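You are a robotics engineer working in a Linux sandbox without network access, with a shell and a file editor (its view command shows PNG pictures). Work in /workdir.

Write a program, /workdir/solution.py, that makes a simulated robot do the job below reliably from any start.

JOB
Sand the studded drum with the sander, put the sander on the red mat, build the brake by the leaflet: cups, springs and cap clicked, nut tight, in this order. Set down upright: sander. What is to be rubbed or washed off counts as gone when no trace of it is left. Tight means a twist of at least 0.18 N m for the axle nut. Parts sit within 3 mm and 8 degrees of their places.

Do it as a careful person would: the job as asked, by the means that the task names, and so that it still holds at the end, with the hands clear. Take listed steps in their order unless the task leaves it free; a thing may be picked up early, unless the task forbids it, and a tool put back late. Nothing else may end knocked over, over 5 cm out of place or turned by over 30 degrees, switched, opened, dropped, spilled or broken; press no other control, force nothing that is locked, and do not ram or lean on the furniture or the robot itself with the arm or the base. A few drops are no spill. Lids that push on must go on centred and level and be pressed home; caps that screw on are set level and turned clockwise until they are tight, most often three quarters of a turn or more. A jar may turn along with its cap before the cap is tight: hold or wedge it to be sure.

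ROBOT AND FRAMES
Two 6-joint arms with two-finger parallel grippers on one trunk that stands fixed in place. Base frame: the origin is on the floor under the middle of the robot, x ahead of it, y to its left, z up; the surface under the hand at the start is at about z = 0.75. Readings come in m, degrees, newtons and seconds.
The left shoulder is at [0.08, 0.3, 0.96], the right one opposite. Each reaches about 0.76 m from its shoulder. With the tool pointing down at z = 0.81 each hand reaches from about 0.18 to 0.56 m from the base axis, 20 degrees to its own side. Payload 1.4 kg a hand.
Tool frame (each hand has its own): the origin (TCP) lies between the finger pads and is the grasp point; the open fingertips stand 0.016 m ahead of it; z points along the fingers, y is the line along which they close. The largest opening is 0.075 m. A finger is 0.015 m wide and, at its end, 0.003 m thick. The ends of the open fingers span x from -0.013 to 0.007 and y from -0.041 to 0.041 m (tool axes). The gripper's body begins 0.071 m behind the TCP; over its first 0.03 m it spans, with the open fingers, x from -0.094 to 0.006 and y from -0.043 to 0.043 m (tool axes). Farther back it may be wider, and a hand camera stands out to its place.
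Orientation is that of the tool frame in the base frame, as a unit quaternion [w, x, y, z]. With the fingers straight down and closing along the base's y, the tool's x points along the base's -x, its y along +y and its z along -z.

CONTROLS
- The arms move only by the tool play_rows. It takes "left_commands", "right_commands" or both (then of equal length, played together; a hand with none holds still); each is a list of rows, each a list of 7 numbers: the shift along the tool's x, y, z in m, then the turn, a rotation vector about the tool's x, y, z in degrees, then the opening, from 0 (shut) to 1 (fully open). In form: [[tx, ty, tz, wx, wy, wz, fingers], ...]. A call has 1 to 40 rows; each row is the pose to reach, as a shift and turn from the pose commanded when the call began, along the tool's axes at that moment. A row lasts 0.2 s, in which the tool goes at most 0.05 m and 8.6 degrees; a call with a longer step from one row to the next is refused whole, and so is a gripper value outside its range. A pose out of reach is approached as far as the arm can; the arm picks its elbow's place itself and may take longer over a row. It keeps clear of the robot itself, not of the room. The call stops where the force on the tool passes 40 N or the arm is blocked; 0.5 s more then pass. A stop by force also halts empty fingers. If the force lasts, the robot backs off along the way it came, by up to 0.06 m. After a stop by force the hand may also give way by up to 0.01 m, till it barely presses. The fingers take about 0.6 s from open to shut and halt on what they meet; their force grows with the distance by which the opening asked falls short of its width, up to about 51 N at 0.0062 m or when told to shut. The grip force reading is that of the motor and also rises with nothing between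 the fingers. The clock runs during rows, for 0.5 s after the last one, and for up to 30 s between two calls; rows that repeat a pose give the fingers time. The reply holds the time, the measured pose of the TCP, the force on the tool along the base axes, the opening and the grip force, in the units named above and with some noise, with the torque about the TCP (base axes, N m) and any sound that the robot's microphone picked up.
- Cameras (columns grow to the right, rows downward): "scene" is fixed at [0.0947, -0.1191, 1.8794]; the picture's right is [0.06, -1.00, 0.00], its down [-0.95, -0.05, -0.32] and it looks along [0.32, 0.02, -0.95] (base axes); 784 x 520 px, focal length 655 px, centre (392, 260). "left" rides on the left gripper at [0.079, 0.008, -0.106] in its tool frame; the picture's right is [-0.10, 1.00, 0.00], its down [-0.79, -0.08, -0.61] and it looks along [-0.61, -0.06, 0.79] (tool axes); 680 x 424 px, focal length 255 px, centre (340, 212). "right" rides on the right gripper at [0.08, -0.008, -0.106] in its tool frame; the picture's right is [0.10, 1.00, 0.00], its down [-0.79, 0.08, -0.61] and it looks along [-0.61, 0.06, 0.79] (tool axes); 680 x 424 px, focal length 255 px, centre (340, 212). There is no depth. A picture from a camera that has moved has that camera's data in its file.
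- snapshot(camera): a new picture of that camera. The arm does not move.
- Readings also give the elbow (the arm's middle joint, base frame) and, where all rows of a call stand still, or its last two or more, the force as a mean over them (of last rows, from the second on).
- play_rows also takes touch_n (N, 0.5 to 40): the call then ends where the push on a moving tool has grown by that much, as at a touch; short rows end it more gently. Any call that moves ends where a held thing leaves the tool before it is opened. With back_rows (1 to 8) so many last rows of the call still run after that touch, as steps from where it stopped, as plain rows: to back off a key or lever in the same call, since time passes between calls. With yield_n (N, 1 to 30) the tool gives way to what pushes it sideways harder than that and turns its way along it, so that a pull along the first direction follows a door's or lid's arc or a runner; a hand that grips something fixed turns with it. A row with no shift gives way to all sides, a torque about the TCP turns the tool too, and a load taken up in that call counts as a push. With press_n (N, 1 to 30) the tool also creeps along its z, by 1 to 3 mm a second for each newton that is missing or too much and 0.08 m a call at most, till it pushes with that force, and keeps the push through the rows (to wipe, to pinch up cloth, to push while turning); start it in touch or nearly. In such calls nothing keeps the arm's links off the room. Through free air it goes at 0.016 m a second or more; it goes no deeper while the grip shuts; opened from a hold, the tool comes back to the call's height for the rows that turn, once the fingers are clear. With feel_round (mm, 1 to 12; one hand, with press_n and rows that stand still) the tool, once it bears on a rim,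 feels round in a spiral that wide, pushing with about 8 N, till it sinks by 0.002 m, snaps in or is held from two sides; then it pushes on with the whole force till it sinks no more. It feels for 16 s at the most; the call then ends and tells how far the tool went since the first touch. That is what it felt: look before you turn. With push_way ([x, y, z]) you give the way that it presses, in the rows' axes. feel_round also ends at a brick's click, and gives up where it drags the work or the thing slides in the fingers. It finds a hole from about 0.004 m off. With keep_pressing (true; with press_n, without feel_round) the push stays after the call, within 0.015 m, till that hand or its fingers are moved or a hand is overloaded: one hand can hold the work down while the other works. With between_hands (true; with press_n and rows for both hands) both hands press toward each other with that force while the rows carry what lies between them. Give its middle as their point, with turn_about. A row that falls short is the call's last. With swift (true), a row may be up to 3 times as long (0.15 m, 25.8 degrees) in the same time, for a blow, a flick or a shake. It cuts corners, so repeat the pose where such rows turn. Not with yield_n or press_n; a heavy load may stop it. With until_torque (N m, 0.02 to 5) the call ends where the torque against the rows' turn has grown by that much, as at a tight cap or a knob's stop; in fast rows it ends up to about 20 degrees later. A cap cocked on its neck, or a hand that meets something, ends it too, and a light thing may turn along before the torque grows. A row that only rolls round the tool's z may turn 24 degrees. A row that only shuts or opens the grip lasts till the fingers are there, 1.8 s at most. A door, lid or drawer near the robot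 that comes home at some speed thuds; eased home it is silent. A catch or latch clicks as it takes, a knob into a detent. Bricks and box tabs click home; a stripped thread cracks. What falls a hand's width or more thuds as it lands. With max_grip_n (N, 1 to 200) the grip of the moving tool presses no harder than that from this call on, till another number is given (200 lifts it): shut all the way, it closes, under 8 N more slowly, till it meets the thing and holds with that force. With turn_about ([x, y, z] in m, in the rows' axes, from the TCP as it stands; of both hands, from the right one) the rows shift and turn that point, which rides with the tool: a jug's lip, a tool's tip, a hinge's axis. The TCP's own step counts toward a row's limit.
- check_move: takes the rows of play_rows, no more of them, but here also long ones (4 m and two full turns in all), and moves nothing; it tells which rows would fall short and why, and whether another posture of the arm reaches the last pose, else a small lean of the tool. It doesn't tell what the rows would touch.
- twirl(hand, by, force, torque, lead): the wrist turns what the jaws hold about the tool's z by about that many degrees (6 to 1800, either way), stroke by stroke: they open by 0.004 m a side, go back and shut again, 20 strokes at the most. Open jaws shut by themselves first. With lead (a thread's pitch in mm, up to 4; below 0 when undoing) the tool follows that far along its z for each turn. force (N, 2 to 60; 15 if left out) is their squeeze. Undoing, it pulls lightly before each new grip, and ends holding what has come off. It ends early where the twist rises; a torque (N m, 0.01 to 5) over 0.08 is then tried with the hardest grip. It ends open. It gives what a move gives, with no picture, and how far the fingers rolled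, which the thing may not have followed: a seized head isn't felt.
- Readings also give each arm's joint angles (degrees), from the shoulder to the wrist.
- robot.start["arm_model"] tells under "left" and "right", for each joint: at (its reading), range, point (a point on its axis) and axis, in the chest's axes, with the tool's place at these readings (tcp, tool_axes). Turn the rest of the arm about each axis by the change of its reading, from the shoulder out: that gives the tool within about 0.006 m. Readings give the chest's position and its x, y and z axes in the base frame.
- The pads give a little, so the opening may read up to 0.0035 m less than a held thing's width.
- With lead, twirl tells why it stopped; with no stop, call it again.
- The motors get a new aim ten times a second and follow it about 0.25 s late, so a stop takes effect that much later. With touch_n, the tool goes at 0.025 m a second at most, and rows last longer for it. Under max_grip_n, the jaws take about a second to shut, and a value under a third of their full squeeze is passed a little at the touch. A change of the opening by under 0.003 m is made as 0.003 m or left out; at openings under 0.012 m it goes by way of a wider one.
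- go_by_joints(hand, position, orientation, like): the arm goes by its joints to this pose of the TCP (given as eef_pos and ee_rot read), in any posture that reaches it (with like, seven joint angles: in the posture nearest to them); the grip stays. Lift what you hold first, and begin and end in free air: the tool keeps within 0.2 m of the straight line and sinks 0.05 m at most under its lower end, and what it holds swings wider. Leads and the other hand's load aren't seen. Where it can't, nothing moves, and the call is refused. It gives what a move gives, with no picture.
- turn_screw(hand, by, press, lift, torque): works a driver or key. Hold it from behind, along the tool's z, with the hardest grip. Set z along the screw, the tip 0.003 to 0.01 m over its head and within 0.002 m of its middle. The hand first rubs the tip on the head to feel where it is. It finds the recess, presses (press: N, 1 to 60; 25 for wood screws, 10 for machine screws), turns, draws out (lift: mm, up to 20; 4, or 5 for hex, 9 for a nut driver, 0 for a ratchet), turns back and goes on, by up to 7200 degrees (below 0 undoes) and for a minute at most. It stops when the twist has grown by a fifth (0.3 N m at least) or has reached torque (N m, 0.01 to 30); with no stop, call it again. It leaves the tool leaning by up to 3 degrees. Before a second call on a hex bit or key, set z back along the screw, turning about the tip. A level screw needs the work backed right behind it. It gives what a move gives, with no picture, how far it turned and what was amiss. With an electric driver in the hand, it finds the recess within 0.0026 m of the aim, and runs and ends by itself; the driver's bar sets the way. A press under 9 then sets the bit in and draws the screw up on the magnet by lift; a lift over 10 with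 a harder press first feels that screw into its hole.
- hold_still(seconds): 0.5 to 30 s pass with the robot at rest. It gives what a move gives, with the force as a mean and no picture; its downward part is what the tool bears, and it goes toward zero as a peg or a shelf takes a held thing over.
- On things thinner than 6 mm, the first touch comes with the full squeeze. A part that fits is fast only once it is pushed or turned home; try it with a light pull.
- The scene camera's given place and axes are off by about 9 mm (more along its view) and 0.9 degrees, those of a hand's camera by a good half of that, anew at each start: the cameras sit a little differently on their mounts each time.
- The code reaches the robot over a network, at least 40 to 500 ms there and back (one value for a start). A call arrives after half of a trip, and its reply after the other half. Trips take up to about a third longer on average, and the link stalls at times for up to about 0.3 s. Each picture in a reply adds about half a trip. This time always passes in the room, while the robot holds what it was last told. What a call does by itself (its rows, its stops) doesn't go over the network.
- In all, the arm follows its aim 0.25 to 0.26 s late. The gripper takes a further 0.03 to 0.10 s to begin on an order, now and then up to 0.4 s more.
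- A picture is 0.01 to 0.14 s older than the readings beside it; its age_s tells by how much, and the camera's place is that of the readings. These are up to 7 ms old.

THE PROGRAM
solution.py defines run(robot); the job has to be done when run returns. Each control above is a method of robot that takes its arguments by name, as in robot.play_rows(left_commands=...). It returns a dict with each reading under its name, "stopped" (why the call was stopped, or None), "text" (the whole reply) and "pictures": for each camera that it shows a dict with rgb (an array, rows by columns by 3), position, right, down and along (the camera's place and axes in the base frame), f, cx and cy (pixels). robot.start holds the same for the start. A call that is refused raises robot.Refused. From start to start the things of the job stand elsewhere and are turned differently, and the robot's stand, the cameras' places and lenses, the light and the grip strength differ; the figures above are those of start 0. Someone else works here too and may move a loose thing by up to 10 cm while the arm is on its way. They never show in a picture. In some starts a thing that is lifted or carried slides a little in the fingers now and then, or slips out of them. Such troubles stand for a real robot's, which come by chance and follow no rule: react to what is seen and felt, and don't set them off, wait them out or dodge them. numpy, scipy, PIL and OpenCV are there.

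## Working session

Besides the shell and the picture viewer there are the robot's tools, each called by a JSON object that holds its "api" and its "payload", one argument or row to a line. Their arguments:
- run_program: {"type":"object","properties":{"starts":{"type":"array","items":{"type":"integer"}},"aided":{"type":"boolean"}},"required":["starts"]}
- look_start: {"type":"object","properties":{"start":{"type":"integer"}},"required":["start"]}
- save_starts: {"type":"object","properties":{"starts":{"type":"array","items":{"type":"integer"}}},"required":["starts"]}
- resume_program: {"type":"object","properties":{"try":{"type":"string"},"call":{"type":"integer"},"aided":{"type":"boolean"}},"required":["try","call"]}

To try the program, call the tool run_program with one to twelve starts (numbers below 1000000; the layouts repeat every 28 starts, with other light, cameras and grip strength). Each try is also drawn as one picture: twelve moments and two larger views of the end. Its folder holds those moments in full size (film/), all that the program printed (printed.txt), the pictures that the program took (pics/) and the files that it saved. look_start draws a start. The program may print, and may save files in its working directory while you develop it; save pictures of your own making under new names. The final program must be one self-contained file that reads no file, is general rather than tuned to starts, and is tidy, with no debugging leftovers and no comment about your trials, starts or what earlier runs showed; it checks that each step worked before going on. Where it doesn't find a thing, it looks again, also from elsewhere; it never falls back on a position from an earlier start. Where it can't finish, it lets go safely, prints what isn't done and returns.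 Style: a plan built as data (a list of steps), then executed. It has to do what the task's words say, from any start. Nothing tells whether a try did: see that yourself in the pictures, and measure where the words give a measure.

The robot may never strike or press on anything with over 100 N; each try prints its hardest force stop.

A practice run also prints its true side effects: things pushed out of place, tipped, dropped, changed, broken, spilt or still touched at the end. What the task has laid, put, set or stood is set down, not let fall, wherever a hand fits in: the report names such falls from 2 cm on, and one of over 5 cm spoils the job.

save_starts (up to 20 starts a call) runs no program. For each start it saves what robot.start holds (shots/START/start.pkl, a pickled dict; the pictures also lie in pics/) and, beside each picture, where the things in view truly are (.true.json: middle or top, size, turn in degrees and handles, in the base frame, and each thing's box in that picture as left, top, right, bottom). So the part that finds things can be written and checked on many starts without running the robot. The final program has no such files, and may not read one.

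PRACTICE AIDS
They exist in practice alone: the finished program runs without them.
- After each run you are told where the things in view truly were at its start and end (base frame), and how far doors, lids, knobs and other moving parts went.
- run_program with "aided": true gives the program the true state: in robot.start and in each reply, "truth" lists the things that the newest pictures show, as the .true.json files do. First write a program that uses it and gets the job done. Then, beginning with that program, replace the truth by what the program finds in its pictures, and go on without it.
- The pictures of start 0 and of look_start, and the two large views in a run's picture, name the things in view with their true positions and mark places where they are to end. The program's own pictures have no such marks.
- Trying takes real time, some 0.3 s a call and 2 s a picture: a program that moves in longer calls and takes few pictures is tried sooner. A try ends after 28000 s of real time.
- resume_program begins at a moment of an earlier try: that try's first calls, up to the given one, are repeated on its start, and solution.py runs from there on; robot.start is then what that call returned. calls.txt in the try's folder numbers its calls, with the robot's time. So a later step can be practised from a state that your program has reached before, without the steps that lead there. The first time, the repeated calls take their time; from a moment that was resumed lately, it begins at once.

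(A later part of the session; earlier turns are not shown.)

{"api": "run_program", "payload": {
  "starts": [212,213,214,215,216,217,218,219,220,221,222,223]
}}

```text
start 212: the program ran to its end; ended at 2336 s after 1189 calls; force stops 0; side effects: none; picture: runs/101_start212/film.png
truly, at the start (base frame, m): sander middle [0.342, -0.094, 0.768], turned 43.0 degrees; studded drum middle [0.518, -0.207, 0.798], turned 66.0 degrees; red mat top [0.36, -0.27, 0.755], turned -90.0 degrees; wheel cylinder middle [0.79, 0.369, 0.763], turned 2.0 degrees; relined shoe middle [0.466, 0.467, 0.764], turned 92.0 degrees; wheel bearing middle [0.331, 0.099, 0.756], turned 155.0 degrees; relined shoe middle [0.444, 0.314, 0.764], turned -61.0 degrees; wheel bearing middle [0.358, 0.202, 0.756], turned 174.0 degrees; spacer tube middle [0.505, 0.2, 0.772], turned -92.0 degrees; axle washer middle [0.365, 0.035, 0.763], turned -90.0 degrees; hold-down cup middle [0.316, 0.385, 0.756], turned 2.0 degrees; hold-down cup middle [0.406, 0.215, 0.756], turned 176.0 degrees; return spring middle [0.587, 0.221, 0.754], turned 18.0 degrees; return spring middle [0.681, 0.127, 0.754], turned -93.0 degrees; axle nut middle [0.513, -0.045, 0.756], turned 81.0 degrees; dust cap middle [0.683, 0.387, 0.765], turned -53.0 degrees
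truly, at the end (base frame, m): sander middle [0.356, -0.271, 0.773], turned 88.0 degrees; studded drum middle [0.545, 0.07, 0.841], turned 35.0 degrees; red mat top [0.36, -0.27, 0.755], turned -90.0 degrees; dust cap middle [0.545, 0.07, 0.898], turned -83.0 degrees; cork-lined disc middle [0.455, -0.59, 0.819], turned 0.0 degrees; cork-lined disc middle [0.455, -0.56, 0.819], turned 0.0 degrees; cork-lined disc middle [0.455, -0.62, 0.819], turned 0.0 degrees; cork-lined disc middle [0.455, -0.53, 0.819], turned 0.0 degrees; steel disc middle [0.455, -0.65, 0.818], turned 90.0 degrees; cork-lined disc middle [0.455, -0.5, 0.819], turned 0.0 degrees; steel disc middle [0.455, -0.68, 0.818], turned 90.0 degrees; steel disc middle [0.455, -0.71, 0.818], turned 90.0 degrees; steel disc middle [0.455, -0.74, 0.818], turned -90.0 degrees
set the wheel cylinder in its pocket: the wheel cylinder was out of reach and has been drawn nearer
click the far spring in: the spring was out of reach and has been drawn nearer
click the far spring in: the spring was out of reach and has been drawn nearer
lower the drum over the shoes: the drum is not where it should be
lower the drum over the shoes: the drum is not where it should be
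The job is done.

start 213: the program ran to its end; ended at 1869 s after 1172 calls; force stops 0; side effects: none; picture: runs/101_start213/film.png
truly, at the start (base frame, m): sander middle [0.455, -0.292, 0.768], turned -91.0 degrees; studded drum middle [0.62, -0.39, 0.798], turned -63.0 degrees; red mat top [0.36, -0.37, 0.755], turned -90.0 degrees; wheel cylinder middle [0.394, 0.022, 0.763], turned 146.0 degrees; relined shoe middle [0.437, 0.336, 0.764], turned 76.0 degrees; wheel bearing middle [0.438, -0.122, 0.756], turned -57.0 degrees; relined shoe middle [0.426, 0.218, 0.764], turned -88.0 degrees; wheel bearing middle [0.42, -0.049, 0.756], turned 94.0 degrees; spacer tube middle [0.539, 0.167, 0.772], turned 13.0 degrees; axle washer middle [0.365, -0.065, 0.763], turned -90.0 degrees; hold-down cup middle [0.33, 0.33, 0.756], turned -145.0 degrees; hold-down cup middle [0.3, 0.227, 0.756], turned -148.0 degrees; return spring middle [0.594, 0.104, 0.754], turned 111.0 degrees; return spring middle [0.661, 0.079, 0.754], turned 97.0 degrees; axle nut middle [0.514, -0.214, 0.756], turned 47.0 degrees; dust cap middle [0.65, 0.347, 0.765], turned 78.0 degrees
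truly, at the end (base frame, m): sander middle [0.354, -0.371, 0.773], turned -107.0 degrees; studded drum middle [0.545, -0.03, 0.841], turned -39.0 degrees; red mat top [0.36, -0.37, 0.755], turned -90.0 degrees; dust cap middle [0.545, -0.03, 0.898], turned 52.0 degrees; cork-lined disc middle [0.455, -0.6, 0.819], turned 0.0 degrees; cork-lined disc middle [0.455, -0.63, 0.819], turned 0.0 degrees; cork-lined disc middle [0.455, -0.66, 0.819], turned 0.0 degrees; cork-lined disc middle [0.455, -0.69, 0.819], turned 0.0 degrees; cork-lined disc middle [0.455, -0.72, 0.819], turned 0.0 degrees; steel disc middle [0.455, -0.75, 0.818], turned 90.0 degrees; steel disc middle [0.455, -0.78, 0.818], turned 90.0 degrees; steel disc middle [0.455, -0.81, 0.818], turned 90.0 degrees; steel disc middle [0.455, -0.84, 0.818], turned -90.0 degrees
click the near spring in: the spring was out of reach and has been drawn nearer
click the near spring in: the spring is not where it should be
The job is done.

start 214: the program ran to its end; ended at 1803 s after 1153 calls; force stops 0; side effects: none; picture: runs/101_start214/film.png
truly, at the start (base frame, m): sander middle [0.309, -0.05, 0.768], turned 45.0 degrees; studded drum middle [0.483, -0.121, 0.798], turned 5.0 degrees; red mat top [0.31, -0.17, 0.755], turned -90.0 degrees; wheel cylinder middle [0.494, 0.041, 0.763], turned -28.0 degrees; relined shoe middle [0.4, 0.544, 0.764], turned 110.0 degrees; wheel bearing middle [0.457, 0.315, 0.756], turned -15.0 degrees; relined shoe middle [0.389, 0.424, 0.764], turned -79.0 degrees; wheel bearing middle [0.38, 0.24, 0.756], turned -93.0 degrees; spacer tube middle [0.384, 0.029, 0.772], turned -13.0 degrees; axle washer middle [0.315, 0.135, 0.763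], turned -90.0 degrees; hold-down cup middle [0.272, 0.531, 0.756], turned -45.0 degrees; hold-down cup middle [0.28, 0.411, 0.756], turned 10.0 degrees; return spring middle [0.529, 0.442, 0.754], turned 10.0 degrees; return spring middle [0.595, 0.37, 0.762], turned -90.0 degrees; axle nut middle [0.265, 0.014, 0.756], turned 15.0 degrees; dust cap middle [0.559, 0.535, 0.765], turned 141.0 degrees
truly, at the end (base frame, m): sander middle [0.306, -0.17, 0.773], turned -136.0 degrees; studded drum middle [0.495, 0.17, 0.841], turned -22.0 degrees; red mat top [0.31, -0.17, 0.755], turned -90.0 degrees; dust cap middle [0.495, 0.17, 0.898], turned 96.0 degrees; steel disc middle [0.405, -0.58, 0.818], turned 90.0 degrees; steel disc middle [0.405, -0.55, 0.818], turned 90.0 degrees; steel disc middle [0.405, -0.61, 0.818], turned 90.0 degrees; cork-lined disc middle [0.405, -0.52, 0.819], turned 0.0 degrees; steel disc middle [0.405, -0.64, 0.818], turned -90.0 degrees; cork-lined disc middle [0.405, -0.49, 0.819], turned 0.0 degrees; cork-lined disc middle [0.405, -0.46, 0.819], turned 0.0 degrees; cork-lined disc middle [0.405, -0.43, 0.819], turned 0.0 degrees; cork-lined disc middle [0.405, -0.4, 0.819], turned 0.0 degrees
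click the far spring in: the spring is not where it should be
slide the inner bearing down the spindle: the bearing is not where it should be
slide the spacer down the spindle: the spacer is not where it should be
tighten the nut: the nut is not tight
The job is done.

start 215: the program ran to its end; ended at 2184 s after 1240 calls; force stops 0; side effects: none; picture: runs/101_start215/film.png
truly, at the start (base frame, m): sander middle [0.388, -0.052, 0.768], turned 132.0 degrees; studded drum middle [0.537, -0.225, 0.798], turned 85.0 degrees; red mat top [0.36, -0.27, 0.755], turned -90.0 degrees; wheel cylinder middle [0.522, 0.29, 0.763], turned -174.0 degrees; relined shoe middle [0.47, 0.421, 0.764], turned 90.0 degrees; wheel bearing middle [0.342, 0.123, 0.756], turned -11.0 degrees; relined shoe middle [0.329, 0.243, 0.764], turned -133.0 degrees; wheel bearing middle [0.325, 0.477, 0.756], turned 14.0 degrees; spacer tube middle [0.43, 0.076, 0.772], turned 62.0 degrees; axle washer middle [0.365, 0.035, 0.763], turned -90.0 degrees; hold-down cup middle [0.339, 0.342, 0.756], turned 64.0 degrees; hold-down cup middle [0.355, 0.391, 0.756], turned 131.0 degrees; return spring middle [0.585, 0.27, 0.762], turned -90.0 degrees; return spring middle [0.602, 0.391, 0.754], turned -169.0 degrees; axle nut middle [0.393, -0.13, 0.756], turned 36.0 degrees; dust cap middle [0.737, 0.352, 0.765], turned -58.0 degrees
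truly, at the end (base frame, m): sander middle [0.355, -0.271, 0.773], turned 105.0 degrees; studded drum middle [0.545, 0.07, 0.841], turned 54.0 degrees; red mat top [0.36, -0.27, 0.755], turned -90.0 degrees; dust cap middle [0.545, 0.07, 0.898], turned -87.0 degrees; cork-lined disc middle [0.455, -0.56, 0.819], turned 0.0 degrees; cork-lined disc middle [0.455, -0.59, 0.819], turned 0.0 degrees; cork-lined disc middle [0.455, -0.53, 0.819], turned 0.0 degrees; cork-lined disc middle [0.455, -0.62, 0.819], turned 0.0 degrees; cork-lined disc middle [0.455, -0.5, 0.819], turned 0.0 degrees; steel disc middle [0.455, -0.65, 0.818], turned 90.0 degrees; steel disc middle [0.455, -0.68, 0.818], turned 90.0 degrees; steel disc middle [0.455, -0.71, 0.818], turned 90.0 degrees; steel disc middle [0.455, -0.74, 0.818], turned -90.0 degrees
lay the left shoe on its pins: the left shoe is not where it should be
click the cap on: the cap was out of reach and has been drawn nearer
The job is done.

start 216: the program ran to its end; ended at 1973 s after 1202 calls; force stops 0; side effects: none; picture: runs/101_start216/film.png
truly, at the start (base frame, m): sander middle [0.311, -0.297, 0.768], turned -95.0 degrees; studded drum middle [0.481, -0.335, 0.798], turned 92.0 degrees; red mat top [0.31, -0.42, 0.755], turned -90.0 degrees; wheel cylinder middle [0.649, 0.342, 0.763], turned 163.0 degrees; relined shoe middle [0.468, 0.269, 0.764], turned 99.0 degrees; wheel bearing middle [0.508, 0.182, 0.756], turned 14.0 degrees; relined shoe middle [0.393, 0.103, 0.764], turned 36.0 degrees; wheel bearing middle [0.356, -0.19, 0.756], turned -146.0 degrees; spacer tube middle [0.367, -0.011, 0.772], turned 38.0 degrees; axle washer middle [0.315, -0.115, 0.763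], turned -90.0 degrees; hold-down cup middle [0.325, 0.318, 0.756], turned 105.0 degrees; hold-down cup middle [0.355, 0.207, 0.756], turned -148.0 degrees; return spring middle [0.557, 0.06, 0.754], turned 135.0 degrees; return spring middle [0.595, 0.12, 0.762], turned -90.0 degrees; axle nut middle [0.447, -0.207, 0.756], turned 17.0 degrees; dust cap middle [0.716, 0.249, 0.765], turned -67.0 degrees
truly, at the end (base frame, m): sander middle [0.309, -0.42, 0.773], turned -120.0 degrees; studded drum middle [0.495, -0.08, 0.841], turned 111.0 degrees; red mat top [0.31, -0.42, 0.755], turned -90.0 degrees; dust cap middle [0.495, -0.08, 0.898], turned -111.0 degrees; cork-lined disc middle [0.405, -0.65, 0.819], turned 0.0 degrees; cork-lined disc middle [0.405, -0.68, 0.819], turned 0.0 degrees; cork-lined disc middle [0.405, -0.71, 0.819], turned 0.0 degrees; cork-lined disc middle [0.405, -0.74, 0.819], turned 0.0 degrees; cork-lined disc middle [0.405, -0.77, 0.819], turned 0.0 degrees; steel disc middle [0.405, -0.8, 0.818], turned 90.0 degrees; steel disc middle [0.405, -0.83, 0.818], turned 90.0 degrees; steel disc middle [0.405, -0.86, 0.818], turned 90.0 degrees; steel disc middle [0.405, -0.89, 0.818], turned -90.0 degrees
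click the near spring in: the spring is not where it should be
press the outer bearing into the hub: the bearing is not where it should be
The job is done.

start 217: the program ran to its end; ended at 2139 s after 1238 calls; force stops 0; side effects: none; picture: runs/101_start217/film.png
truly, at the start (base frame, m): sander middle [0.34, -0.103, 0.768], turned -138.0 degrees; studded drum middle [0.556, -0.184, 0.798], turned 153.0 degrees; red mat top [0.36, -0.22, 0.755], turned -90.0 degrees; wheel cylinder middle [0.795, 0.331, 0.763], turned -169.0 degrees; relined shoe middle [0.46, 0.465, 0.764], turned 78.0 degrees; wheel bearing middle [0.427, 0.061, 0.756], turned 51.0 degrees; relined shoe middle [0.414, 0.339, 0.764], turned -115.0 degrees; wheel bearing middle [0.313, 0.24, 0.756], turned -166.0 degrees; spacer tube middle [0.331, 0.166, 0.772], turned 156.0 degrees; axle washer middle [0.365, 0.085, 0.763], turned -90.0 degrees; hold-down cup middle [0.312, 0.524, 0.756], turned -43.0 degrees; hold-down cup middle [0.323, 0.433, 0.756], turned -164.0 degrees; return spring middle [0.585, 0.32, 0.762], turned -90.0 degrees; return spring middle [0.778, 0.4, 0.754], turned 5.0 degrees; axle nut middle [0.454, -0.015, 0.756], turned -128.0 degrees; dust cap middle [0.605, 0.508, 0.765], turned 108.0 degrees
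truly, at the end (base frame, m): sander middle [0.358, -0.22, 0.773], turned -77.0 degrees; studded drum middle [0.545, 0.12, 0.841], turned 136.0 degrees; red mat top [0.36, -0.22, 0.755], turned -90.0 degrees; dust cap middle [0.545, 0.12, 0.898], turned 79.0 degrees; cork-lined disc middle [0.455, -0.57, 0.819], turned 0.0 degrees; steel disc middle [0.455, -0.6, 0.818], turned 90.0 degrees; cork-lined disc middle [0.455, -0.54, 0.819], turned 0.0 degrees; steel disc middle [0.455, -0.63, 0.818], turned 90.0 degrees; cork-lined disc middle [0.455, -0.51, 0.819], turned 0.0 degrees; steel disc middle [0.455, -0.66, 0.818], turned 90.0 degrees; cork-lined disc middle [0.455, -0.48, 0.819], turned 0.0 degrees; steel disc middle [0.455, -0.69, 0.818], turned -90.0 degrees; cork-lined disc middle [0.455, -0.45, 0.819], turned 0.0 degrees
set the wheel cylinder in its pocket: the wheel cylinder was out of reach and has been drawn nearer
click the near spring in: the spring was out of reach and has been drawn nearer
click the near spring in: the spring was out of reach and has been drawn nearer
click the near spring in: the spring was out of reach and has been drawn nearer
click the near spring in: the spring was out of reach and has been drawn nearer
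lower the drum over the shoes: the drum is not where it should be
lower the drum over the shoes: the drum is not where it should be
lower the drum over the shoes: the drum is not where it should be
The job is done.

start 218: the program ran to its end; ended at 187 s after 72 calls; force stops 0; side effects: none; picture: runs/101_start218/film.png
truly, at the start (base frame, m): sander middle [0.449, 0.123, 0.768], turned 72.0 degrees; studded drum middle [0.663, 0.164, 0.798], turned -116.0 degrees; red mat top [0.552, 0.028, 0.755], turned -45.0 degrees; wheel cylinder middle [0.526, 0.51, 0.763], turned -19.0 degrees; relined shoe middle [0.15, 0.602, 0.764], turned 123.0 degrees; wheel bearing middle [0.278, 0.352, 0.756], turned -47.0 degrees; relined shoe middle [0.188, 0.48, 0.764], turned -42.0 degrees; wheel bearing middle [0.391, 0.201, 0.756], turned -54.0 degrees; spacer tube middle [0.338, 0.503, 0.772], turned 101.0 degrees; axle washer middle [0.339, 0.247, 0.763], turned -45.0 degrees; hold-down cup middle [0.075, 0.45, 0.756], turned -132.0 degrees; hold-down cup middle [0.05, 0.511, 0.756], turned 41.0 degrees; return spring middle [0.329, 0.569, 0.762], turned -45.0 degrees; return spring middle [0.354, 0.662, 0.754], turned -159.0 degrees; axle nut middle [0.431, 0.254, 0.756], turned -145.0 degrees; dust cap middle [0.31, 0.737, 0.765], turned -36.0 degrees
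truly, at the end (base frame, m): sander middle [0.449, 0.123, 0.768], turned 72.0 degrees; studded drum middle [0.663, 0.164, 0.798], turned -116.0 degrees; red mat top [0.552, 0.028, 0.755], turned -45.0 degrees; wheel cylinder middle [0.526, 0.51, 0.763], turned -19.0 degrees; relined shoe middle [0.15, 0.602, 0.764], turned 123.0 degrees; wheel bearing middle [0.278, 0.352, 0.756], turned -47.0 degrees; relined shoe middle [0.188, 0.48, 0.764], turned -42.0 degrees; wheel bearing middle [0.391, 0.201, 0.756], turned -54.0 degrees; spacer tube middle [0.338, 0.503, 0.772], turned 101.0 degrees; axle washer middle [0.339, 0.247, 0.763], turned -45.0 degrees; hold-down cup middle [0.05, 0.511, 0.756], turned 41.0 degrees; return spring middle [0.329, 0.569, 0.762], turned -45.0 degrees; return spring middle [0.354, 0.662, 0.754], turned -159.0 degrees; axle nut middle [0.431, 0.254, 0.756], turned -145.0 degrees; dust cap middle [0.31, 0.737, 0.765], turned -36.0 degrees; brake leaflet middle [0.666, 0.608, 0.883], turned -46.0 degrees
truly, parts that move: light switch rocker turns from -7 (shut) to 7 (open) degrees: 7 at the start, 7 to 7 on the way, 7 at the end
sand the drum: there is no place where both hands can lift the drum
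Not done: sand the drum; put the sander on the red mat; set the wheel cylinder in its pocket; lay the right shoe on its pins; lay the left shoe on its pins; click the right cup on; click the left cup on; click the far spring in; click the near spring in; slide the inner bearing down the spindle; slide the spacer down the spindle; lower the drum over the shoes; press the outer bearing into the hub; lay the washer on; set the nut on the spindle; tighten the nut; click the cap on

start 219: the program ran to its end; ended at 1203 s after 480 calls; force stops 0; side effects: none; picture: runs/101_start219/film.png
truly, at the start (base frame, m): sander middle [0.285, -0.061, 0.768], turned 177.0 degrees; studded drum middle [0.497, -0.168, 0.798], turned 108.0 degrees; red mat top [0.31, -0.22, 0.755], turned -90.0 degrees; wheel cylinder middle [0.317, 0.33, 0.763], turned -131.0 degrees; relined shoe middle [0.436, 0.477, 0.764], turned 117.0 degrees; wheel bearing middle [0.335, 0.256, 0.756], turned -63.0 degrees; relined shoe middle [0.42, 0.369, 0.764], turned -90.0 degrees; wheel bearing middle [0.317, 0.184, 0.756], turned -81.0 degrees; spacer tube middle [0.436, -0.005, 0.772], turned 58.0 degrees; axle washer middle [0.315, 0.085, 0.763], turned -90.0 degrees; hold-down cup middle [0.338, 0.47, 0.756], turned -80.0 degrees; hold-down cup middle [0.258, 0.281, 0.756], turned 168.0 degrees; return spring middle [0.513, 0.272, 0.754], turned -142.0 degrees; return spring middle [0.613, 0.195, 0.754], turned -82.0 degrees; axle nut middle [0.316, 0.012, 0.756], turned 39.0 degrees; cork-lined disc middle [0.405, -0.45, 0.819], turned 0.0 degrees
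truly, at the end (base frame, m): sander middle [0.306, -0.22, 0.773], turned 30.0 degrees; studded drum middle [0.512, -0.17, 0.798], turned 106.0 degrees; red mat top [0.31, -0.22, 0.755], turned -90.0 degrees; wheel cylinder middle [0.551, 0.12, 0.809], turned -90.0 degrees; relined shoe middle [0.494, 0.159, 0.809], turned 90.0 degrees; wheel bearing middle [0.335, 0.256, 0.756], turned -63.0 degrees; relined shoe middle [0.494, 0.081, 0.809], turned -89.0 degrees; wheel bearing middle [0.317, 0.184, 0.756], turned -80.0 degrees; spacer tube middle [0.436, -0.005, 0.772], turned 58.0 degrees; axle washer middle [0.315, 0.085, 0.763], turned -90.0 degrees; hold-down cup middle [0.495, 0.176, 0.817], turned 163.0 degrees; hold-down cup middle [0.495, 0.064, 0.817], turned 152.0 degrees; return spring middle [0.513, 0.272, 0.754], turned -142.0 degrees; return spring middle [0.515, 0.128, 0.809], turned 90.0 degrees; axle nut middle [0.316, 0.012, 0.756], turned 39.0 degrees; dust cap middle [0.629, 0.41, 0.765], turned 38.0 degrees
click the far spring in: the spring is not where it should be
click the far spring in: the left arm is too short
click the far spring in: the spring sat askew
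click the far spring in: the spring is not where it should be
click the far spring in: the spring is not where it should be
click the far spring in: the spring is not where it should be
click the far spring in: the spring is out of reach
click the far spring in: the spring is out of reach
click the far spring in: the spring is out of reach
click the far spring in: the spring is out of reach
click the far spring in: the spring is out of reach
click the far spring in: the spring is out of reach
click the far spring in: the spring is out of reach
click the far spring in: the spring is out of reach
Not done: click the far spring in; click the near spring in; slide the inner bearing down the spindle; slide the spacer down the spindle; lower the drum over the shoes; press the outer bearing into the hub; lay the washer on; set the nut on the spindle; tighten the nut; click the cap on

start 220: the program ran to its end; ended at 1912 s after 1168 calls; force stops 0; side effects: none; picture: runs/101_start220/film.png
truly, at the start (base frame, m): sander middle [0.343, -0.138, 0.768], turned -103.0 degrees; studded drum middle [0.55, -0.166, 0.798], turned 51.0 degrees; red mat top [0.36, -0.27, 0.755], turned -90.0 degrees; wheel cylinder middle [0.366, 0.378, 0.763], turned 72.0 degrees; relined shoe middle [0.484, 0.415, 0.764], turned 77.0 degrees; wheel bearing middle [0.345, 0.108, 0.756], turned -36.0 degrees; relined shoe middle [0.422, 0.275, 0.764], turned -97.0 degrees; wheel bearing middle [0.406, 0.184, 0.756], turned 49.0 degrees; spacer tube middle [0.425, 0.061, 0.772], turned -174.0 degrees; axle washer middle [0.365, 0.035, 0.763], turned -90.0 degrees; hold-down cup middle [0.533, 0.488, 0.756], turned -8.0 degrees; hold-down cup middle [0.375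, 0.44, 0.756], turned -128.0 degrees; return spring middle [0.653, 0.217, 0.754], turned -140.0 degrees; return spring middle [0.625, 0.376, 0.754], turned -17.0 degrees; axle nut middle [0.384, -0.025, 0.756], turned -144.0 degrees; dust cap middle [0.639, 0.47, 0.765], turned 4.0 degrees
truly, at the end (base frame, m): sander middle [0.358, -0.27, 0.773], turned -77.0 degrees; studded drum middle [0.545, 0.07, 0.841], turned 45.0 degrees; red mat top [0.36, -0.27, 0.755], turned -90.0 degrees; dust cap middle [0.545, 0.07, 0.898], turned -39.0 degrees; cork-lined disc middle [0.455, -0.59, 0.819], turned 0.0 degrees; cork-lined disc middle [0.455, -0.56, 0.819], turned 0.0 degrees; cork-lined disc middle [0.455, -0.62, 0.819], turned 0.0 degrees; cork-lined disc middle [0.455, -0.53, 0.819], turned 0.0 degrees; steel disc middle [0.455, -0.65, 0.818], turned 90.0 degrees; cork-lined disc middle [0.455, -0.5, 0.819], turned 0.0 degrees; steel disc middle [0.455, -0.68, 0.818], turned 90.0 degrees; steel disc middle [0.455, -0.71, 0.818], turned 90.0 degrees; steel disc middle [0.455, -0.74, 0.818], turned -90.0 degrees
slide the spacer down the spindle: the spacer is not where it should be
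The job is done.

start 221: the program ran to its end; ended at 1931 s after 1123 calls; force stops 1, the hardest at 40 N; side effects: none; picture: runs/101_start221/film.png
truly, at the start (base frame, m): sander middle [0.34, -0.028, 0.768], turned -92.0 degrees; studded drum middle [0.517, -0.157, 0.798], turned 177.0 degrees; red mat top [0.36, -0.17, 0.755], turned -90.0 degrees; wheel cylinder middle [0.336, 0.418, 0.763], turned -85.0 degrees; relined shoe middle [0.434, 0.552, 0.764], turned 97.0 degrees; wheel bearing middle [0.403, 0.221, 0.756], turned -68.0 degrees; relined shoe middle [0.421, 0.342, 0.764], turned -179.0 degrees; wheel bearing middle [0.339, 0.305, 0.756], turned -155.0 degrees; spacer tube middle [0.685, 0.248, 0.772], turned -50.0 degrees; axle washer middle [0.365, 0.135, 0.763], turned -90.0 degrees; hold-down cup middle [0.359, 0.473, 0.756], turned 58.0 degrees; hold-down cup middle [0.426, 0.434, 0.756], turned 159.0 degrees; return spring middle [0.548, 0.442, 0.754], turned 15.0 degrees; return spring middle [0.708, 0.381, 0.754], turned -94.0 degrees; axle nut middle [0.426, 0.034, 0.756], turned -78.0 degrees; dust cap middle [0.667, 0.534, 0.765], turned 53.0 degrees
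truly, at the end (base frame, m): sander middle [0.355, -0.172, 0.773], turned -60.0 degrees; studded drum middle [0.545, 0.17, 0.841], turned 130.0 degrees; red mat top [0.36, -0.17, 0.755], turned -90.0 degrees; dust cap middle [0.545, 0.17, 0.898], turned 24.0 degrees; steel disc middle [0.455, -0.58, 0.818], turned 90.0 degrees; steel disc middle [0.455, -0.55, 0.818], turned 90.0 degrees; steel disc middle [0.455, -0.61, 0.818], turned 90.0 degrees; cork-lined disc middle [0.455, -0.52, 0.819], turned 0.0 degrees; steel disc middle [0.455, -0.64, 0.818], turned -90.0 degrees; cork-lined disc middle [0.455, -0.49, 0.819], turned 0.0 degrees; cork-lined disc middle [0.455, -0.46, 0.819], turned 0.0 degrees; cork-lined disc middle [0.455, -0.43, 0.819], turned 0.0 degrees
click the far spring in: the spring was out of reach and has been drawn nearer
click the far spring in: the spring was out of reach and has been drawn nearer
The job is done.

start 222: the program ran to its end; ended at 1028 s after 369 calls; force stops 0; side effects: none; picture: runs/101_start222/film.png
truly, at the start (base frame, m): sander middle [0.357, -0.212, 0.768], turned -152.0 degrees; studded drum middle [0.566, -0.295, 0.798], turned -1.0 degrees; red mat top [0.36, -0.32, 0.755], turned -90.0 degrees; wheel cylinder middle [0.781, 0.299, 0.763], turned -48.0 degrees; relined shoe middle [0.471, 0.394, 0.764], turned 107.0 degrees; wheel bearing middle [0.334, 0.26, 0.756], turned -3.0 degrees; relined shoe middle [0.45, 0.258, 0.764], turned -90.0 degrees; wheel bearing middle [0.348, 0.116, 0.756], turned -31.0 degrees; spacer tube middle [0.361, 0.324, 0.772], turned 168.0 degrees; axle washer middle [0.365, -0.015, 0.763], turned -90.0 degrees; hold-down cup middle [0.323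, 0.395, 0.756], turned 93.0 degrees; hold-down cup middle [0.309, 0.325, 0.756], turned -139.0 degrees; return spring middle [0.585, 0.22, 0.762], turned -90.0 degrees; return spring middle [0.653, 0.12, 0.754], turned -36.0 degrees; axle nut middle [0.396, -0.103, 0.756], turned -164.0 degrees; dust cap middle [0.606, 0.357, 0.765], turned 50.0 degrees
truly, at the end (base frame, m): 
click the right cup on: the cup sat askew
click the right cup on: the cup is out of reach
click the right cup on: the cup is out of reach
click the right cup on: the cup is out of reach
click the right cup on: the cup is out of reach
click the right cup on: the cup is out of reach
click the right cup on: the cup is out of reach
click the right cup on: the cup is out of reach
click the right cup on: the cup is out of reach
click the right cup on: the cup is out of reach
click the right cup on: the cup is out of reach
click the right cup on: the cup is out of reach
click the right cup on: the cup is out of reach
click the right cup on: the cup is out of reach
Not done: click the right cup on; click the left cup on; click the far spring in; click the near spring in; slide the inner bearing down the spindle; slide the spacer down the spindle; lower the drum over the shoes; press the outer bearing into the hub; lay the washer on; set the nut on the spindle; tighten the nut; click the cap on

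start 223: the program ran to its end; ended at 1469 s after 689 calls; force stops 0; side effects: none; picture: runs/101_start223/film.png
truly, at the start (base frame, m): sander middle [0.392, -0.074, 0.768], turned 44.0 degrees; studded drum middle [0.579, -0.204, 0.798], turned -42.0 degrees; red mat top [0.41, -0.22, 0.755], turned -90.0 degrees; wheel cylinder middle [0.405, 0.217, 0.763], turned 103.0 degrees; relined shoe middle [0.468, 0.487, 0.764], turned 94.0 degrees; wheel bearing middle [0.356, 0.509, 0.756], turned 106.0 degrees; relined shoe middle [0.484, 0.395, 0.764], turned -92.0 degrees; wheel bearing middle [0.437, 0.009, 0.756], turned 73.0 degrees; spacer tube middle [0.634, -0.003, 0.772], turned 22.0 degrees; axle washer middle [0.415, 0.085, 0.763], turned -90.0 degrees; hold-down cup middle [0.445, 0.307, 0.756], turned -9.0 degrees; hold-down cup middle [0.407, 0.293, 0.756], turned 12.0 degrees; return spring middle [0.497, 0.23, 0.754], turned -106.0 degrees; return spring middle [0.705, 0.288, 0.754], turned 70.0 degrees; axle nut middle [0.368, 0.041, 0.756], turned 58.0 degrees; dust cap middle [0.616, 0.403, 0.765], turned 104.0 degrees
truly, at the end (base frame, m): sander middle [0.407, -0.222, 0.773], turned 103.0 degrees; studded drum middle [0.542, -0.112, 0.798], turned -42.0 degrees; red mat top [0.41, -0.22, 0.755], turned -90.0 degrees; wheel cylinder middle [0.651, 0.12, 0.809], turned 90.0 degrees; relined shoe middle [0.594, 0.16, 0.809], turned 90.0 degrees; wheel bearing middle [0.356, 0.509, 0.756], turned 106.0 degrees; relined shoe middle [0.595, 0.08, 0.809], turned -91.0 degrees; wheel bearing middle [0.595, 0.12, 0.827], turned 95.0 degrees; spacer tube middle [0.634, -0.003, 0.772], turned 22.0 degrees; axle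 washer middle [0.415, 0.085, 0.763], turned -90.0 degrees; hold-down cup middle [0.595, 0.176, 0.817], turned -33.0 degrees; hold-down cup middle [0.595, 0.064, 0.817], turned -15.0 degrees; return spring middle [0.632, 0.12, 0.812], turned 90.0 degrees; return spring middle [0.558, 0.12, 0.812], turned 89.0 degrees; axle nut middle [0.368, 0.041, 0.756], turned 58.0 degrees; dust cap middle [0.616, 0.403, 0.765], turned 104.0 degrees
click the far spring in: the spring is not where it should be
click the far spring in: the spring is not where it should be
click the near spring in: the spring was out of reach and has been drawn nearer
click the near spring in: the spring was out of reach and has been drawn nearer
click the near spring in: the spring was out of reach and has been drawn nearer
click the near spring in: the spring was out of reach and has been drawn nearer
slide the spacer down the spindle: the spacer is out of reach
slide the spacer down the spindle: the spacer is out of reach
slide the spacer down the spindle: the spacer is out of reach
slide the spacer down the spindle: the spacer is out of reach
slide the spacer down the spindle: the spacer is out of reach
slide the spacer down the spindle: the spacer is out of reach
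slide the spacer down the spindle: the spacer is out of reach
slide the spacer down the spindle: the spacer is out of reach
slide the spacer down the spindle: the spacer is out of reach
slide the spacer down the spindle: the spacer is out of reach
slide the spacer down the spindle: the spacer is out of reach
slide the spacer down the spindle: the spacer is out of reach
slide the spacer down the spindle: the spacer is out of reach
slide the spacer down the spindle: the spacer is out of reach
Not done: slide the spacer down the spindle; lower the drum over the shoes; press the outer bearing into the hub; lay the washer on; set the nut on the spindle; tighten the nut; click the cap on
```

```bash
cd /workdir && cat src/k_route.py && cat src/i_kinds.py
```

```text
# ---------------------------------------------------------------------------------------------
# Routes: which hand takes a thing by which grasp, and where it is set down for a new grasp.
# ---------------------------------------------------------------------------------------------

REGRASP_COST = 1.5
FREE_BENCH = box(-215, 100, -390, 340)   # in the plate's frame
SAFE_BENCH = box(-210, 330, -480, 385)   # well within its edges
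BEARING_TOP, COIL_FLAT = 12.0, 4.8
ACROSS_BEARING = ((0, 6.5), (0, -6.5), (8, 0), (-8, 0))


@dataclass
class Leg:
    """One carry: the thing counts as lying at `source` for the grasp, and is put at `target`."""
    hand: Hand
    grasp: Grasp
    source: np.ndarray
    target: np.ndarray
    final: bool


class Holds:
    """The cost of holding a thing at each of some places by each hand and grasp; rough until it is checked."""

    def __init__(self, rooms, pairs, places, spare, costs=0.0, rise=0.0):
        self.rooms, self.pairs, self.places = rooms, pairs, places
        self.openings = np.minimum([grasp.width + spare for _, grasp in pairs], FULL_OPENING)
        self.grasps = np.array([grasp.pose for _, grasp in pairs])
        self.lifts = np.array([shift(z=grasp.above * bool(rise)) for _, grasp in pairs])
        self.costs = np.zeros((*places.shape[:2], len(pairs))) + costs
        for (hand, room), place in itertools.product(rooms.items(), range(len(places))):
            own = np.array([pair[0] is hand for pair in pairs])
            self.costs[place][:, own] += room.bounds(self.tools(places[place, :, None], own), self.openings[own], rise)
        self.checked = self.costs == np.inf
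        self.best = self.costs.min(1)

    def tools(self, poses, pairs):
        return self.lifts[pairs] @ poses @ self.grasps[pairs]

    def turn(self, place, pair):
        return self.costs[place, :, pair].argmin()

    def pose(self, place, pair):
        return self.places[place, self.turn(place, pair)]

    def check(self, place, pair):
        """Makes a cost exact; tells whether it was so already."""
        key = place, self.turn(place, pair), pair
        if self.checked[key]:
            return True
        self.costs[key] += self.rooms[self.pairs[pair][0]].crowding(self.tools(self.places[key[:2]], pair), self.openings[pair]) - 0.15
        self.checked[key], self.best[place, pair] = True, self.costs[place, :, pair].min()
        return False

    def choose(self):
        """The best hand, grasp and pose of the thing for the first place, or None."""
        while not self.check(0, self.best[0].argmin()):
            pass
        pair = self.best[0].argmin()
        LOG("choose", self.best[0, pair], self.pairs[pair][0].side, lean(self.pairs[pair][1].pose))
        return (*self.pairs[pair], self.pose(0, pair)) if self.best[0, pair] < np.inf else None


def best_hold(cell, thing, grasps, spare):
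    rooms = {hand: cell.room(hand, [thing]) for hand in cell.hands}
    pairs = [(hand, grasp) for hand in cell.hands for grasp in grasps]
    costs = [grasp.cost + hand.parked / 2 for hand, grasp in pairs]
    return pairs and Holds(rooms, pairs, (thing.pose @ thing.kind.turns)[None], spare, costs).choose()


def brink(cell, places):
    """How far places are out on the bench's brink."""
    plan = apply(inv(cell.plate.pose), places)[..., :2]
    return np.linalg.norm(plan - plan.clip(SAFE_BENCH[0], SAFE_BENCH[2]), axis=-1)


def open_places(cell, thing, allowed=lambda place: True):
    """Places on the bench that have room for a thing, each with its cost."""
    others = np.concatenate([apply(other.pose, other.kind.points[::4])[:, :2] for other in cell.things if other is not thing])
    size = np.linalg.norm(thing.kind.points - thing.kind.middle, axis=1).max()
    low, high = FREE_BENCH[0] + size / 3, FREE_BENCH[2] - size / 3
    grid = apply(cell.plate.pose, np.mgrid[low[0]:high[0]:15, low[1]:high[1]:15, 0:1].reshape(3, -1).T) * [1, 1, 0]
    space = cKDTree(others).query(grid[:, :2])[0] - size
    reach = np.min([np.abs(np.linalg.norm((grid - shoulder(side))[:, :2], axis=1) - 380) for side in SIDES], 0)
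    costs, places = np.clip(1 - space / 45, 0, None), []
    for k in np.argsort(costs + reach / 400):
        if space[k] > 8 and len(places) < 10 and all(np.linalg.norm(grid[k] - place) > 70 for place, _ in places) and allowed(grid[k]):
            places.append((grid[k], costs[k]))
    return places


def bench_spots(cell, thing, allowed=lambda place: True):
    """Poses in which a thing can lie on an open part of the bench, each with its cost."""
    yaws = np.arange(0, 360 / (2 if thing.kind in (CYLINDER, SANDER) else 1), 30) if len(thing.kind.turns) < 4 else [0]
    return [(shift(*place) @ rz(yaw) @ lying(thing.kind, 0), cost) for place, cost in open_places(cell, thing, allowed) for yaw in yaws]


def spots_for(cell, thing):
    """Where a thing can be set down for a new grasp."""
    kind = thing.kind
    spots = bench_spots(cell, thing)
    if kind is CYLINDER:
        spots += [(cell.plate.pose @ shift(x, y, DECK) @ rz(yaw), 0.5)
                  for x in (-30, 30) for y in (-42, 42) for yaw in range(0, 180, 15)]
    if kind is SPRING:
        spots += [(pose @ rx(48), cost) for pose, cost in spots[:36]]
        for bearing in (other for other in cell.things if other.kind is BEARING and not other.holder):
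            room, top = cell.room(cell.hands[0], [thing, bearing]), shift(*apply(bearing.pose, [0, 0, BEARING_TOP + COIL_FLAT]))
            poses = [top @ rz(yaw) @ shift(*aside) @ rx(roll)
                     for roll, end in ((0, 180), (60, 360)) for yaw in range(0, end, 30) for aside in ACROSS_BEARING]
            spots += [(pose, 0.3 + brink(cell, pose[:3, 3]) / 15) for pose in poses if room.gap(apply(pose, kind.points[::5])) > 8]
    return spots


def route(cell, thing, goals, rise, strictness=4.0):
    """The first leg of the best way to bring a thing to one of some poses, or None; seats are entered from a rise."""
    kind, holder = thing.kind, thing.holder
    rooms = {hand: cell.room(hand, [thing]) for hand in cell.hands}
    pairs = [(hand, grasp) for hand in cell.hands for grasp in kind.grasps]
    if holder in cell.hands:
        pairs += [(holder, holder.grasp), (holder, replace(holder.grasp, pose=inv(thing.pose) @ holder.pose))]
    own_costs = np.array([grasp.cost for _, grasp in pairs])
    last_costs = np.array([grasp.last for _, grasp in pairs])
    ends = Holds(rooms, pairs, np.array([goals]), *((3, last_costs, rise) if rise else (kind.spare,)))
    first = Holds(rooms, pairs, (thing.pose @ kind.turns)[None], kind.spare, own_costs)
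    if holder in cell.hands:
        first.costs[:], first.checked[:] = np.inf, True
        first.costs[0, 0, -2:] = strictness * (0.2 if holder.grasp.above else 1), 0   # as it was meant, and as it is
        if twist(pairs[-1][1].pose, holder.grasp.pose) > 25:
            first.costs[0, 0, -2] = np.inf
        first.best = first.costs.min(1)
    spots, spot_costs = zip(*spots_for(cell, thing))
    stops = Holds(rooms, pairs, np.array(spots)[:, None] @ kind.turns, kind.spare)
    retake = np.where(np.arange(len(pairs)) < 2 * len(kind.grasps), own_costs, np.inf)
    for count in itertools.count():
        to_go, tables = ends.best[0], []
        for _ in range(3):
            takes = stops.best + (retake + to_go)
            puts = stops.best + (takes.min(1) + spot_costs + REGRASP_COST)[:, None]
            tables.append((to_go, takes, puts))
            to_go = np.minimum(to_go, puts.min(0))
        pair = (first.best[0] + to_go).argmin()
        total = first.best[0, pair] + to_go[pair]
        if total == np.inf:
            return None
        steps = [(first, 0, pair)]
        for direct, takes, puts in tables[::-1]:
            if puts[:, pair].min() < direct[pair]:
                spot = puts[:, pair].argmin()
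                steps += [(stops, spot, pair), (stops, spot, takes[spot].argmin())]
                pair = steps[-1][2]
        steps.append((ends, 0, pair))
        if all([holds.check(place, pair) for holds, place, pair in steps]):
            holds, place, pair = steps[1]
            LOG("route", kind.name, total, count, *[f"{pairs[p][0].side[0]}{p % len(kind.grasps)}@{h.pose(s, p)[:3, 3].round().astype(int)}:{h.best[s, p]:.1f}" for h, s, p in steps])
            return Leg(*pairs[pair], first.pose(0, pair), holds.pose(place, pair), holds is ends)


# ---------------------------------------------------------------------------------------------
# Kinds of things, and the ways to take hold of them.
# ---------------------------------------------------------------------------------------------


@dataclass(eq=False)
class Grasp:
    pose: np.ndarray    # of the tool, in the thing's frame
    width: float
    cost: float = 0.0
    last: float = 0.0   # the further cost of fitting the thing with this grasp
    above: float = 0.0  # how far above its seat the thing has to be let go
    roll: float = 0.0   # how far the jaws roll the thing about its x as they shut
    bears: float = 0.0  # how hard the fingers bear down on a thing that they rake along


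@functools.cache
def pinch(floor, pitch, depth=11.0):
    """The tool at a pitch, gripping the z axis `depth` ahead of the TCP, with the fingertips down to floor."""
    pose = ry(180 - pitch) @ shift(z=-depth)
    return shift(z=floor - apply(pose, FINGER_CORNERS)[:, 2].min()) @ pose


def touch(height, pitch, opening=0.0):
    """The tool at a pitch, with the lower edge of its fingertips at a height on the z axis."""
    return Grasp(shift(z=height) @ ry(180 - pitch) @ shift(*-TIP_EDGE), opening, (pitch / 30) ** 2)


TIP_EDGE = np.array([4.6, 0.0, 16.7])
PITCHES = (0, 10, 20, 28, 35, 42, 48, 54, 61, 66)
ALL_PITCHES = (-42, -30, -15, *PITCHES)   # what lies close to the robot is taken with the fingers pointing back


def upright_grasps(width, floor, depth=11.0, cost=0.0, **costs):
    return [Grasp(pinch(floor, pitch, depth), width, cost + (pitch < 0), **costs) for pitch in ALL_PITCHES]


def spins(count):
    return rz(np.arange(count) * 360 / count)


# Paints: the mix of the logarithms of red, green and blue that is about 1 higher on a thing than on the bench.
PAINTS = {"olive": (-10.8, 24.7, -14.8), "white": (0.5, 0.6, 0.9), "grey": (-3.0, 0, 3.0), "shiny": (-0.9, 0.5, 1.9),
          "black": (-1.7, -0.3, 1.1), "dark": (-0.9, -0.4, 0.1), "red": (1.9, -3.8, 1.9), "yellow": (-2.2, 4.4, -2.2),
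          "brass": (-5.5, 11, -5.5), "tan": (2.5, 1.5, 0), "rust": (3.0, 0, -2.0), "copper": (4.5, -14, 9.5)}


@dataclass(eq=False)
class Kind:
    name: str
    shape: Shape
    paint: str
    turns: np.ndarray   # under which it looks the same
    grasps: list = ()
    spare: float = 12.0  # how much wider than itself the jaws come down on it
    weight: float = 0.0
    squeeze: float = HARDEST_GRIP   # the hardest grip that it is carried with
    touches: list = ()   # of the fingertips, to press it home
    tugs: list = ()      # pinches that are good only to draw it along
    reach: float = np.inf   # farther from a shoulder, the arm is too unsteady to lift it, and draws it nearer first
    lies: list = (np.eye(4),)   # the poses in which it rests
    faint: int = 1              # how hard it is to tell by its paint
    nearby: list = (np.eye(4),)   # the steps from a place that its paint shows, at which its edges are tried
    waist: float = np.inf       # beyond this, along its x, it is dark

    def points(self):
        size = np.ptp(self.shape.faces)
        return cloud(self.shape.faces, 1.6 if size < 150 else 2.2 if size < 300 else 8)

    def middle(self):
        return (self.points.min(0) + self.points.max(0)) / 2


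def shoe_grasps(face):
    """Across the rim and lining; face: -1 for the shoe that lies turned over."""
    return [Grasp(rz(face * angle) @ shift(y=-69.8 * face) @ rz(way) @ pinch(3.6, pitch), 6.0, abs(angle) / 80 + (pitch < 0))
            for angle in (-26, -13, 13, 26) for way in (0, 180) for pitch in ALL_PITCHES[:-2]]


def spring_grasps():
    """The coil has six flats; a grip on two of them cannot roll."""
    rolls = {30: 0.0, 90: 0.0, 150: 0.0, 120: 1.5, 50: 1.0, 72: 1.0, 108: 1.0, 15: 1.5, 0: 1.5}
    return [Grasp(shift(x) @ rx(roll) @ pinch(floor, pitch, 13), 9.6, abs(x) / 60 + (3 + floor) / 3 + rolls[abs(roll)],
                  0.0 if abs(roll) == 30 else np.inf)
            for roll in {sign * roll for roll in rolls for sign in (1, -1)}
            for x, floor in ((0, -3), (0, -1.5), (-12, -3), (-12, -1.5), (-20, -3), (-20, -1.5), (-25, -3), (0, 0))
            for pitch in PITCHES[1:-2]]


SPRING_TUGS = [Grasp(shift(x) @ rx(roll) @ rz(skew) @ pinch(-4, pitch, 14), width + abs(skew) * slope, abs(skew) / 60 + abs(x) / 30)
               for x, width, slope in ((0, 22, 0.5), (-14, 22, 0.5), (-32, 20, 0.3), (-39, 20, 0.15))
               for roll in (72, -72, 120, -120, 180) for skew in range(-50, 51, 10) for pitch in (20, 35, 42, 46, 50)]
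SPRING_RAKES = [Grasp(shift(-33) @ rx(roll) @ rz(side * skew) @ shift(14) @ pinch(-4.3, pitch, 14), 0, 1.5 + abs(skew - 90) / 60)
                for roll in (72, -72, 120, -120, 180) for side in (1, -1) for skew in range(60, 121, 10) for pitch in (35, 42, 46, 50)]
CAP_RAKES = [Grasp(shift(20.5, 0, 33) @ ry(180 - pitch) @ shift(-4.3) @ rz(roll) @ shift(3, 0, over - 16), 0,
                   pitch / 30 - over / 12, bears=4.5)   # the flat of the shut fingers, sloping down over its far edge
             for over in (6, 8, 11) for pitch in range(50, 69, 3) for roll in (90, -90)]
CYLINDER_TUGS = [Grasp(shift(-15, 0, BARREL_HEIGHT) @ rx(tilt) @ rz(skew) @ ry(180 - pitch) @ shift(z=-13), 16 + abs(skew) / 4,
                       abs(tilt) / 60 + abs(skew) / 30)
                 for tilt in range(-60, 61, 10) for skew in (0, -10, 10, -20, 20) for pitch in range(6, 87, 8)]


PLATE = Kind("plate", PLATE_SHAPE, "olive", spins(1))
LEAFLET = Kind("leaflet", LEAFLET_SHAPE, "white", spins(1), nearby=[shift(x, y) for x in (-25, 0, 25, 50) for y in (-25, 0, 25)])
RACK = Kind("rack", RACK_SHAPE, "tan", spins(2))
STAND = Kind("stand", STAND_SHAPE, "tan", spins(2))
MAT = Kind("red mat", MAT_SHAPE, "red", spins(2))
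SANDER = Kind("sander", SANDER_SHAPE, "yellow", spins(2),
              [Grasp(rz(90) @ pinch(18, pitch, 6), 57.0, last=abs(pitch - 30) / 15) for pitch in PITCHES]
              + upright_grasps(28, 18, 6, last=2.5))
CYLINDER = Kind("wheel cylinder", CYLINDER_SHAPE, "copper", spins(2),
                [Grasp(shift(x, 0, BARREL_HEIGHT) @ rx(tilt) @ pinch(-4 if tilt else -7, pitch, 9), 21.7,
                       abs(tilt) / 60 + abs(x) / 6 + (pitch < 0), (abs(tilt) > 15) / 2 if abs(tilt) < 30 and not x else np.inf,
                       roll=tilt * abs(tilt) / 62)
                 for x in (0, -12) for tilt in (0, -12, 12, -22, 22, -35, 35) for pitch in ALL_PITCHES],
                tugs=CYLINDER_TUGS, waist=13.2, faint=2)
RIGHT_SHOE = Kind("right shoe", SHOE_SHAPE, "black", spins(1), shoe_grasps(1), lies=[shift(z=14)])
LEFT_SHOE = Kind("left shoe", SHOE_SHAPE.placed(rx(180)), "black", spins(1), shoe_grasps(-1), lies=[shift(z=14)])
SHOES = (RIGHT_SHOE, LEFT_SHOE)
CUP = Kind("cup", CUP_SHAPE, "brass", spins(24),
           [grasp for floor in (2.5, 5) for grasp in upright_grasps(17, floor, cost=floor / 10)]
           + upright_grasps(17, 8, 13, cost=1.0, last=2.0, above=5.5),
           touches=[touch(12, pitch) for pitch in PITCHES[1:]])
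SPRING = Kind("spring", SPRING_SHAPE, "red", spins(2), spring_grasps(), 7.0, lies=[shift(z=5.2) @ rx(72), shift(z=16.2)],
              tugs=SPRING_TUGS + SPRING_RAKES, reach=612.0,
              touches=[replace(straddle, pose=rx(roll) @ rz(skew) @ straddle.pose, cost=straddle.cost + abs(skew) / 30 + abs(roll) / 15)
                       for skew in (0, -15, 15, -30, 30) for roll in (0, -8, 8, -18, 18, -28, 28) for pitch in PITCHES[1:]
                       for straddle in [touch(3.5, pitch, 6.0 / np.cos(np.radians(skew)))]])
BEARING = Kind("bearing", BEARING_SHAPE, "grey", spins(24),
               upright_grasps(42, 2.5) + upright_grasps(42, 7, 13, cost=0.5, above=7.0)
               + [Grasp(shift(y=wall) @ pinch(7, pitch, 14), 13.5, 4.0, np.inf) for wall in (14.2, -14.2) for pitch in PITCHES[:7]],
               touches=[touch(12, pitch, 29) for pitch in PITCHES])
SPACER = Kind("spacer", SPACER_SHAPE, "dark", spins(24), upright_grasps(26.7, 20, 6))
DRUM = Kind("drum", DRUM_SHAPE, "grey rust", spins(4), 
            [Grasp(rz(skew) @ grasp.pose, grasp.width, abs(skew) / 30)
             for skew in (0, -12, 12) for grasp in upright_grasps(HUB_WIDTH, 73, 5)],
            faint=2, nearby=rz(np.arange(0, 90, 18)))
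WASHER = Kind("washer", WASHER_SHAPE, "grey shiny", spins(24), 
              upright_grasps(32, -1.5, 13, above=4.0) + upright_grasps(32, 0, 13, cost=0.5, above=2.5)
              + upright_grasps(32, -1.5, 13, cost=1.0, above=7.0), 8.0,
              lies=[np.eye(4), shift(z=12)])
NUT = Kind("nut", NUT_SHAPE, "brass", spins(6), upright_grasps(21.8, 2.5))
CAP = Kind("cap", CAP_SHAPE, "grey shiny", spins(24), upright_grasps(49.7, 10, 8), touches=[touch(30, pitch) for pitch in PITCHES[1:]],
           tugs=CAP_RAKES, squeeze=18.0, reach=665.0)


def tipped(kind, roll, width, floor, turns=1, aside=0.0):
    """The kind of a thing that has fallen over about its x. It is taken along that axis, or across it where room is short."""
    shape = kind.shape.placed(rx(roll))
    low, high = shape.faces.min((0, 1)), shape.faces.max((0, 1))
    grasps = [replace(grasp, pose=shift(y=aside) @ rz(way) @ grasp.pose) for way in (90, -90) for grasp in upright_grasps(width, floor)]
    grasps += [replace(grasp, pose=rz(way) @ grasp.pose) for way in (0, 180) for grasp in upright_grasps(high[1] - low[1], floor, cost=0.5)]
    nearby = [rz(way) @ shift(y=y) for way in (0, 180) for y in (-9, 0, 9)] if turns == 1 else kind.nearby
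    return Kind(kind.name, shape.placed(shift(0, -(low[1] + high[1]) / 2, -low[2])), kind.paint, spins(turns), grasps,
                faint=kind.faint, nearby=nearby, waist=kind.waist, squeeze=kind.squeeze)


UPTURNED_CAP = tipped(CAP, 180, 59, 17, 24)
TIPPED = (tipped(CUP, 90, 17, 2.5, 2), tipped(NUT, 90, 25, 4, 2), tipped(SPACER, 90, 26.7, 6, 2), tipped(CYLINDER, 94.5, 37.9, 4),
          tipped(SANDER, 93, 60, 8, aside=10), tipped(SANDER, 180, 60, 10, 2),
          tipped(CAP, 78, 59, 21, aside=9), tipped(CAP, 106, 59, 21, aside=9), UPTURNED_CAP)
```

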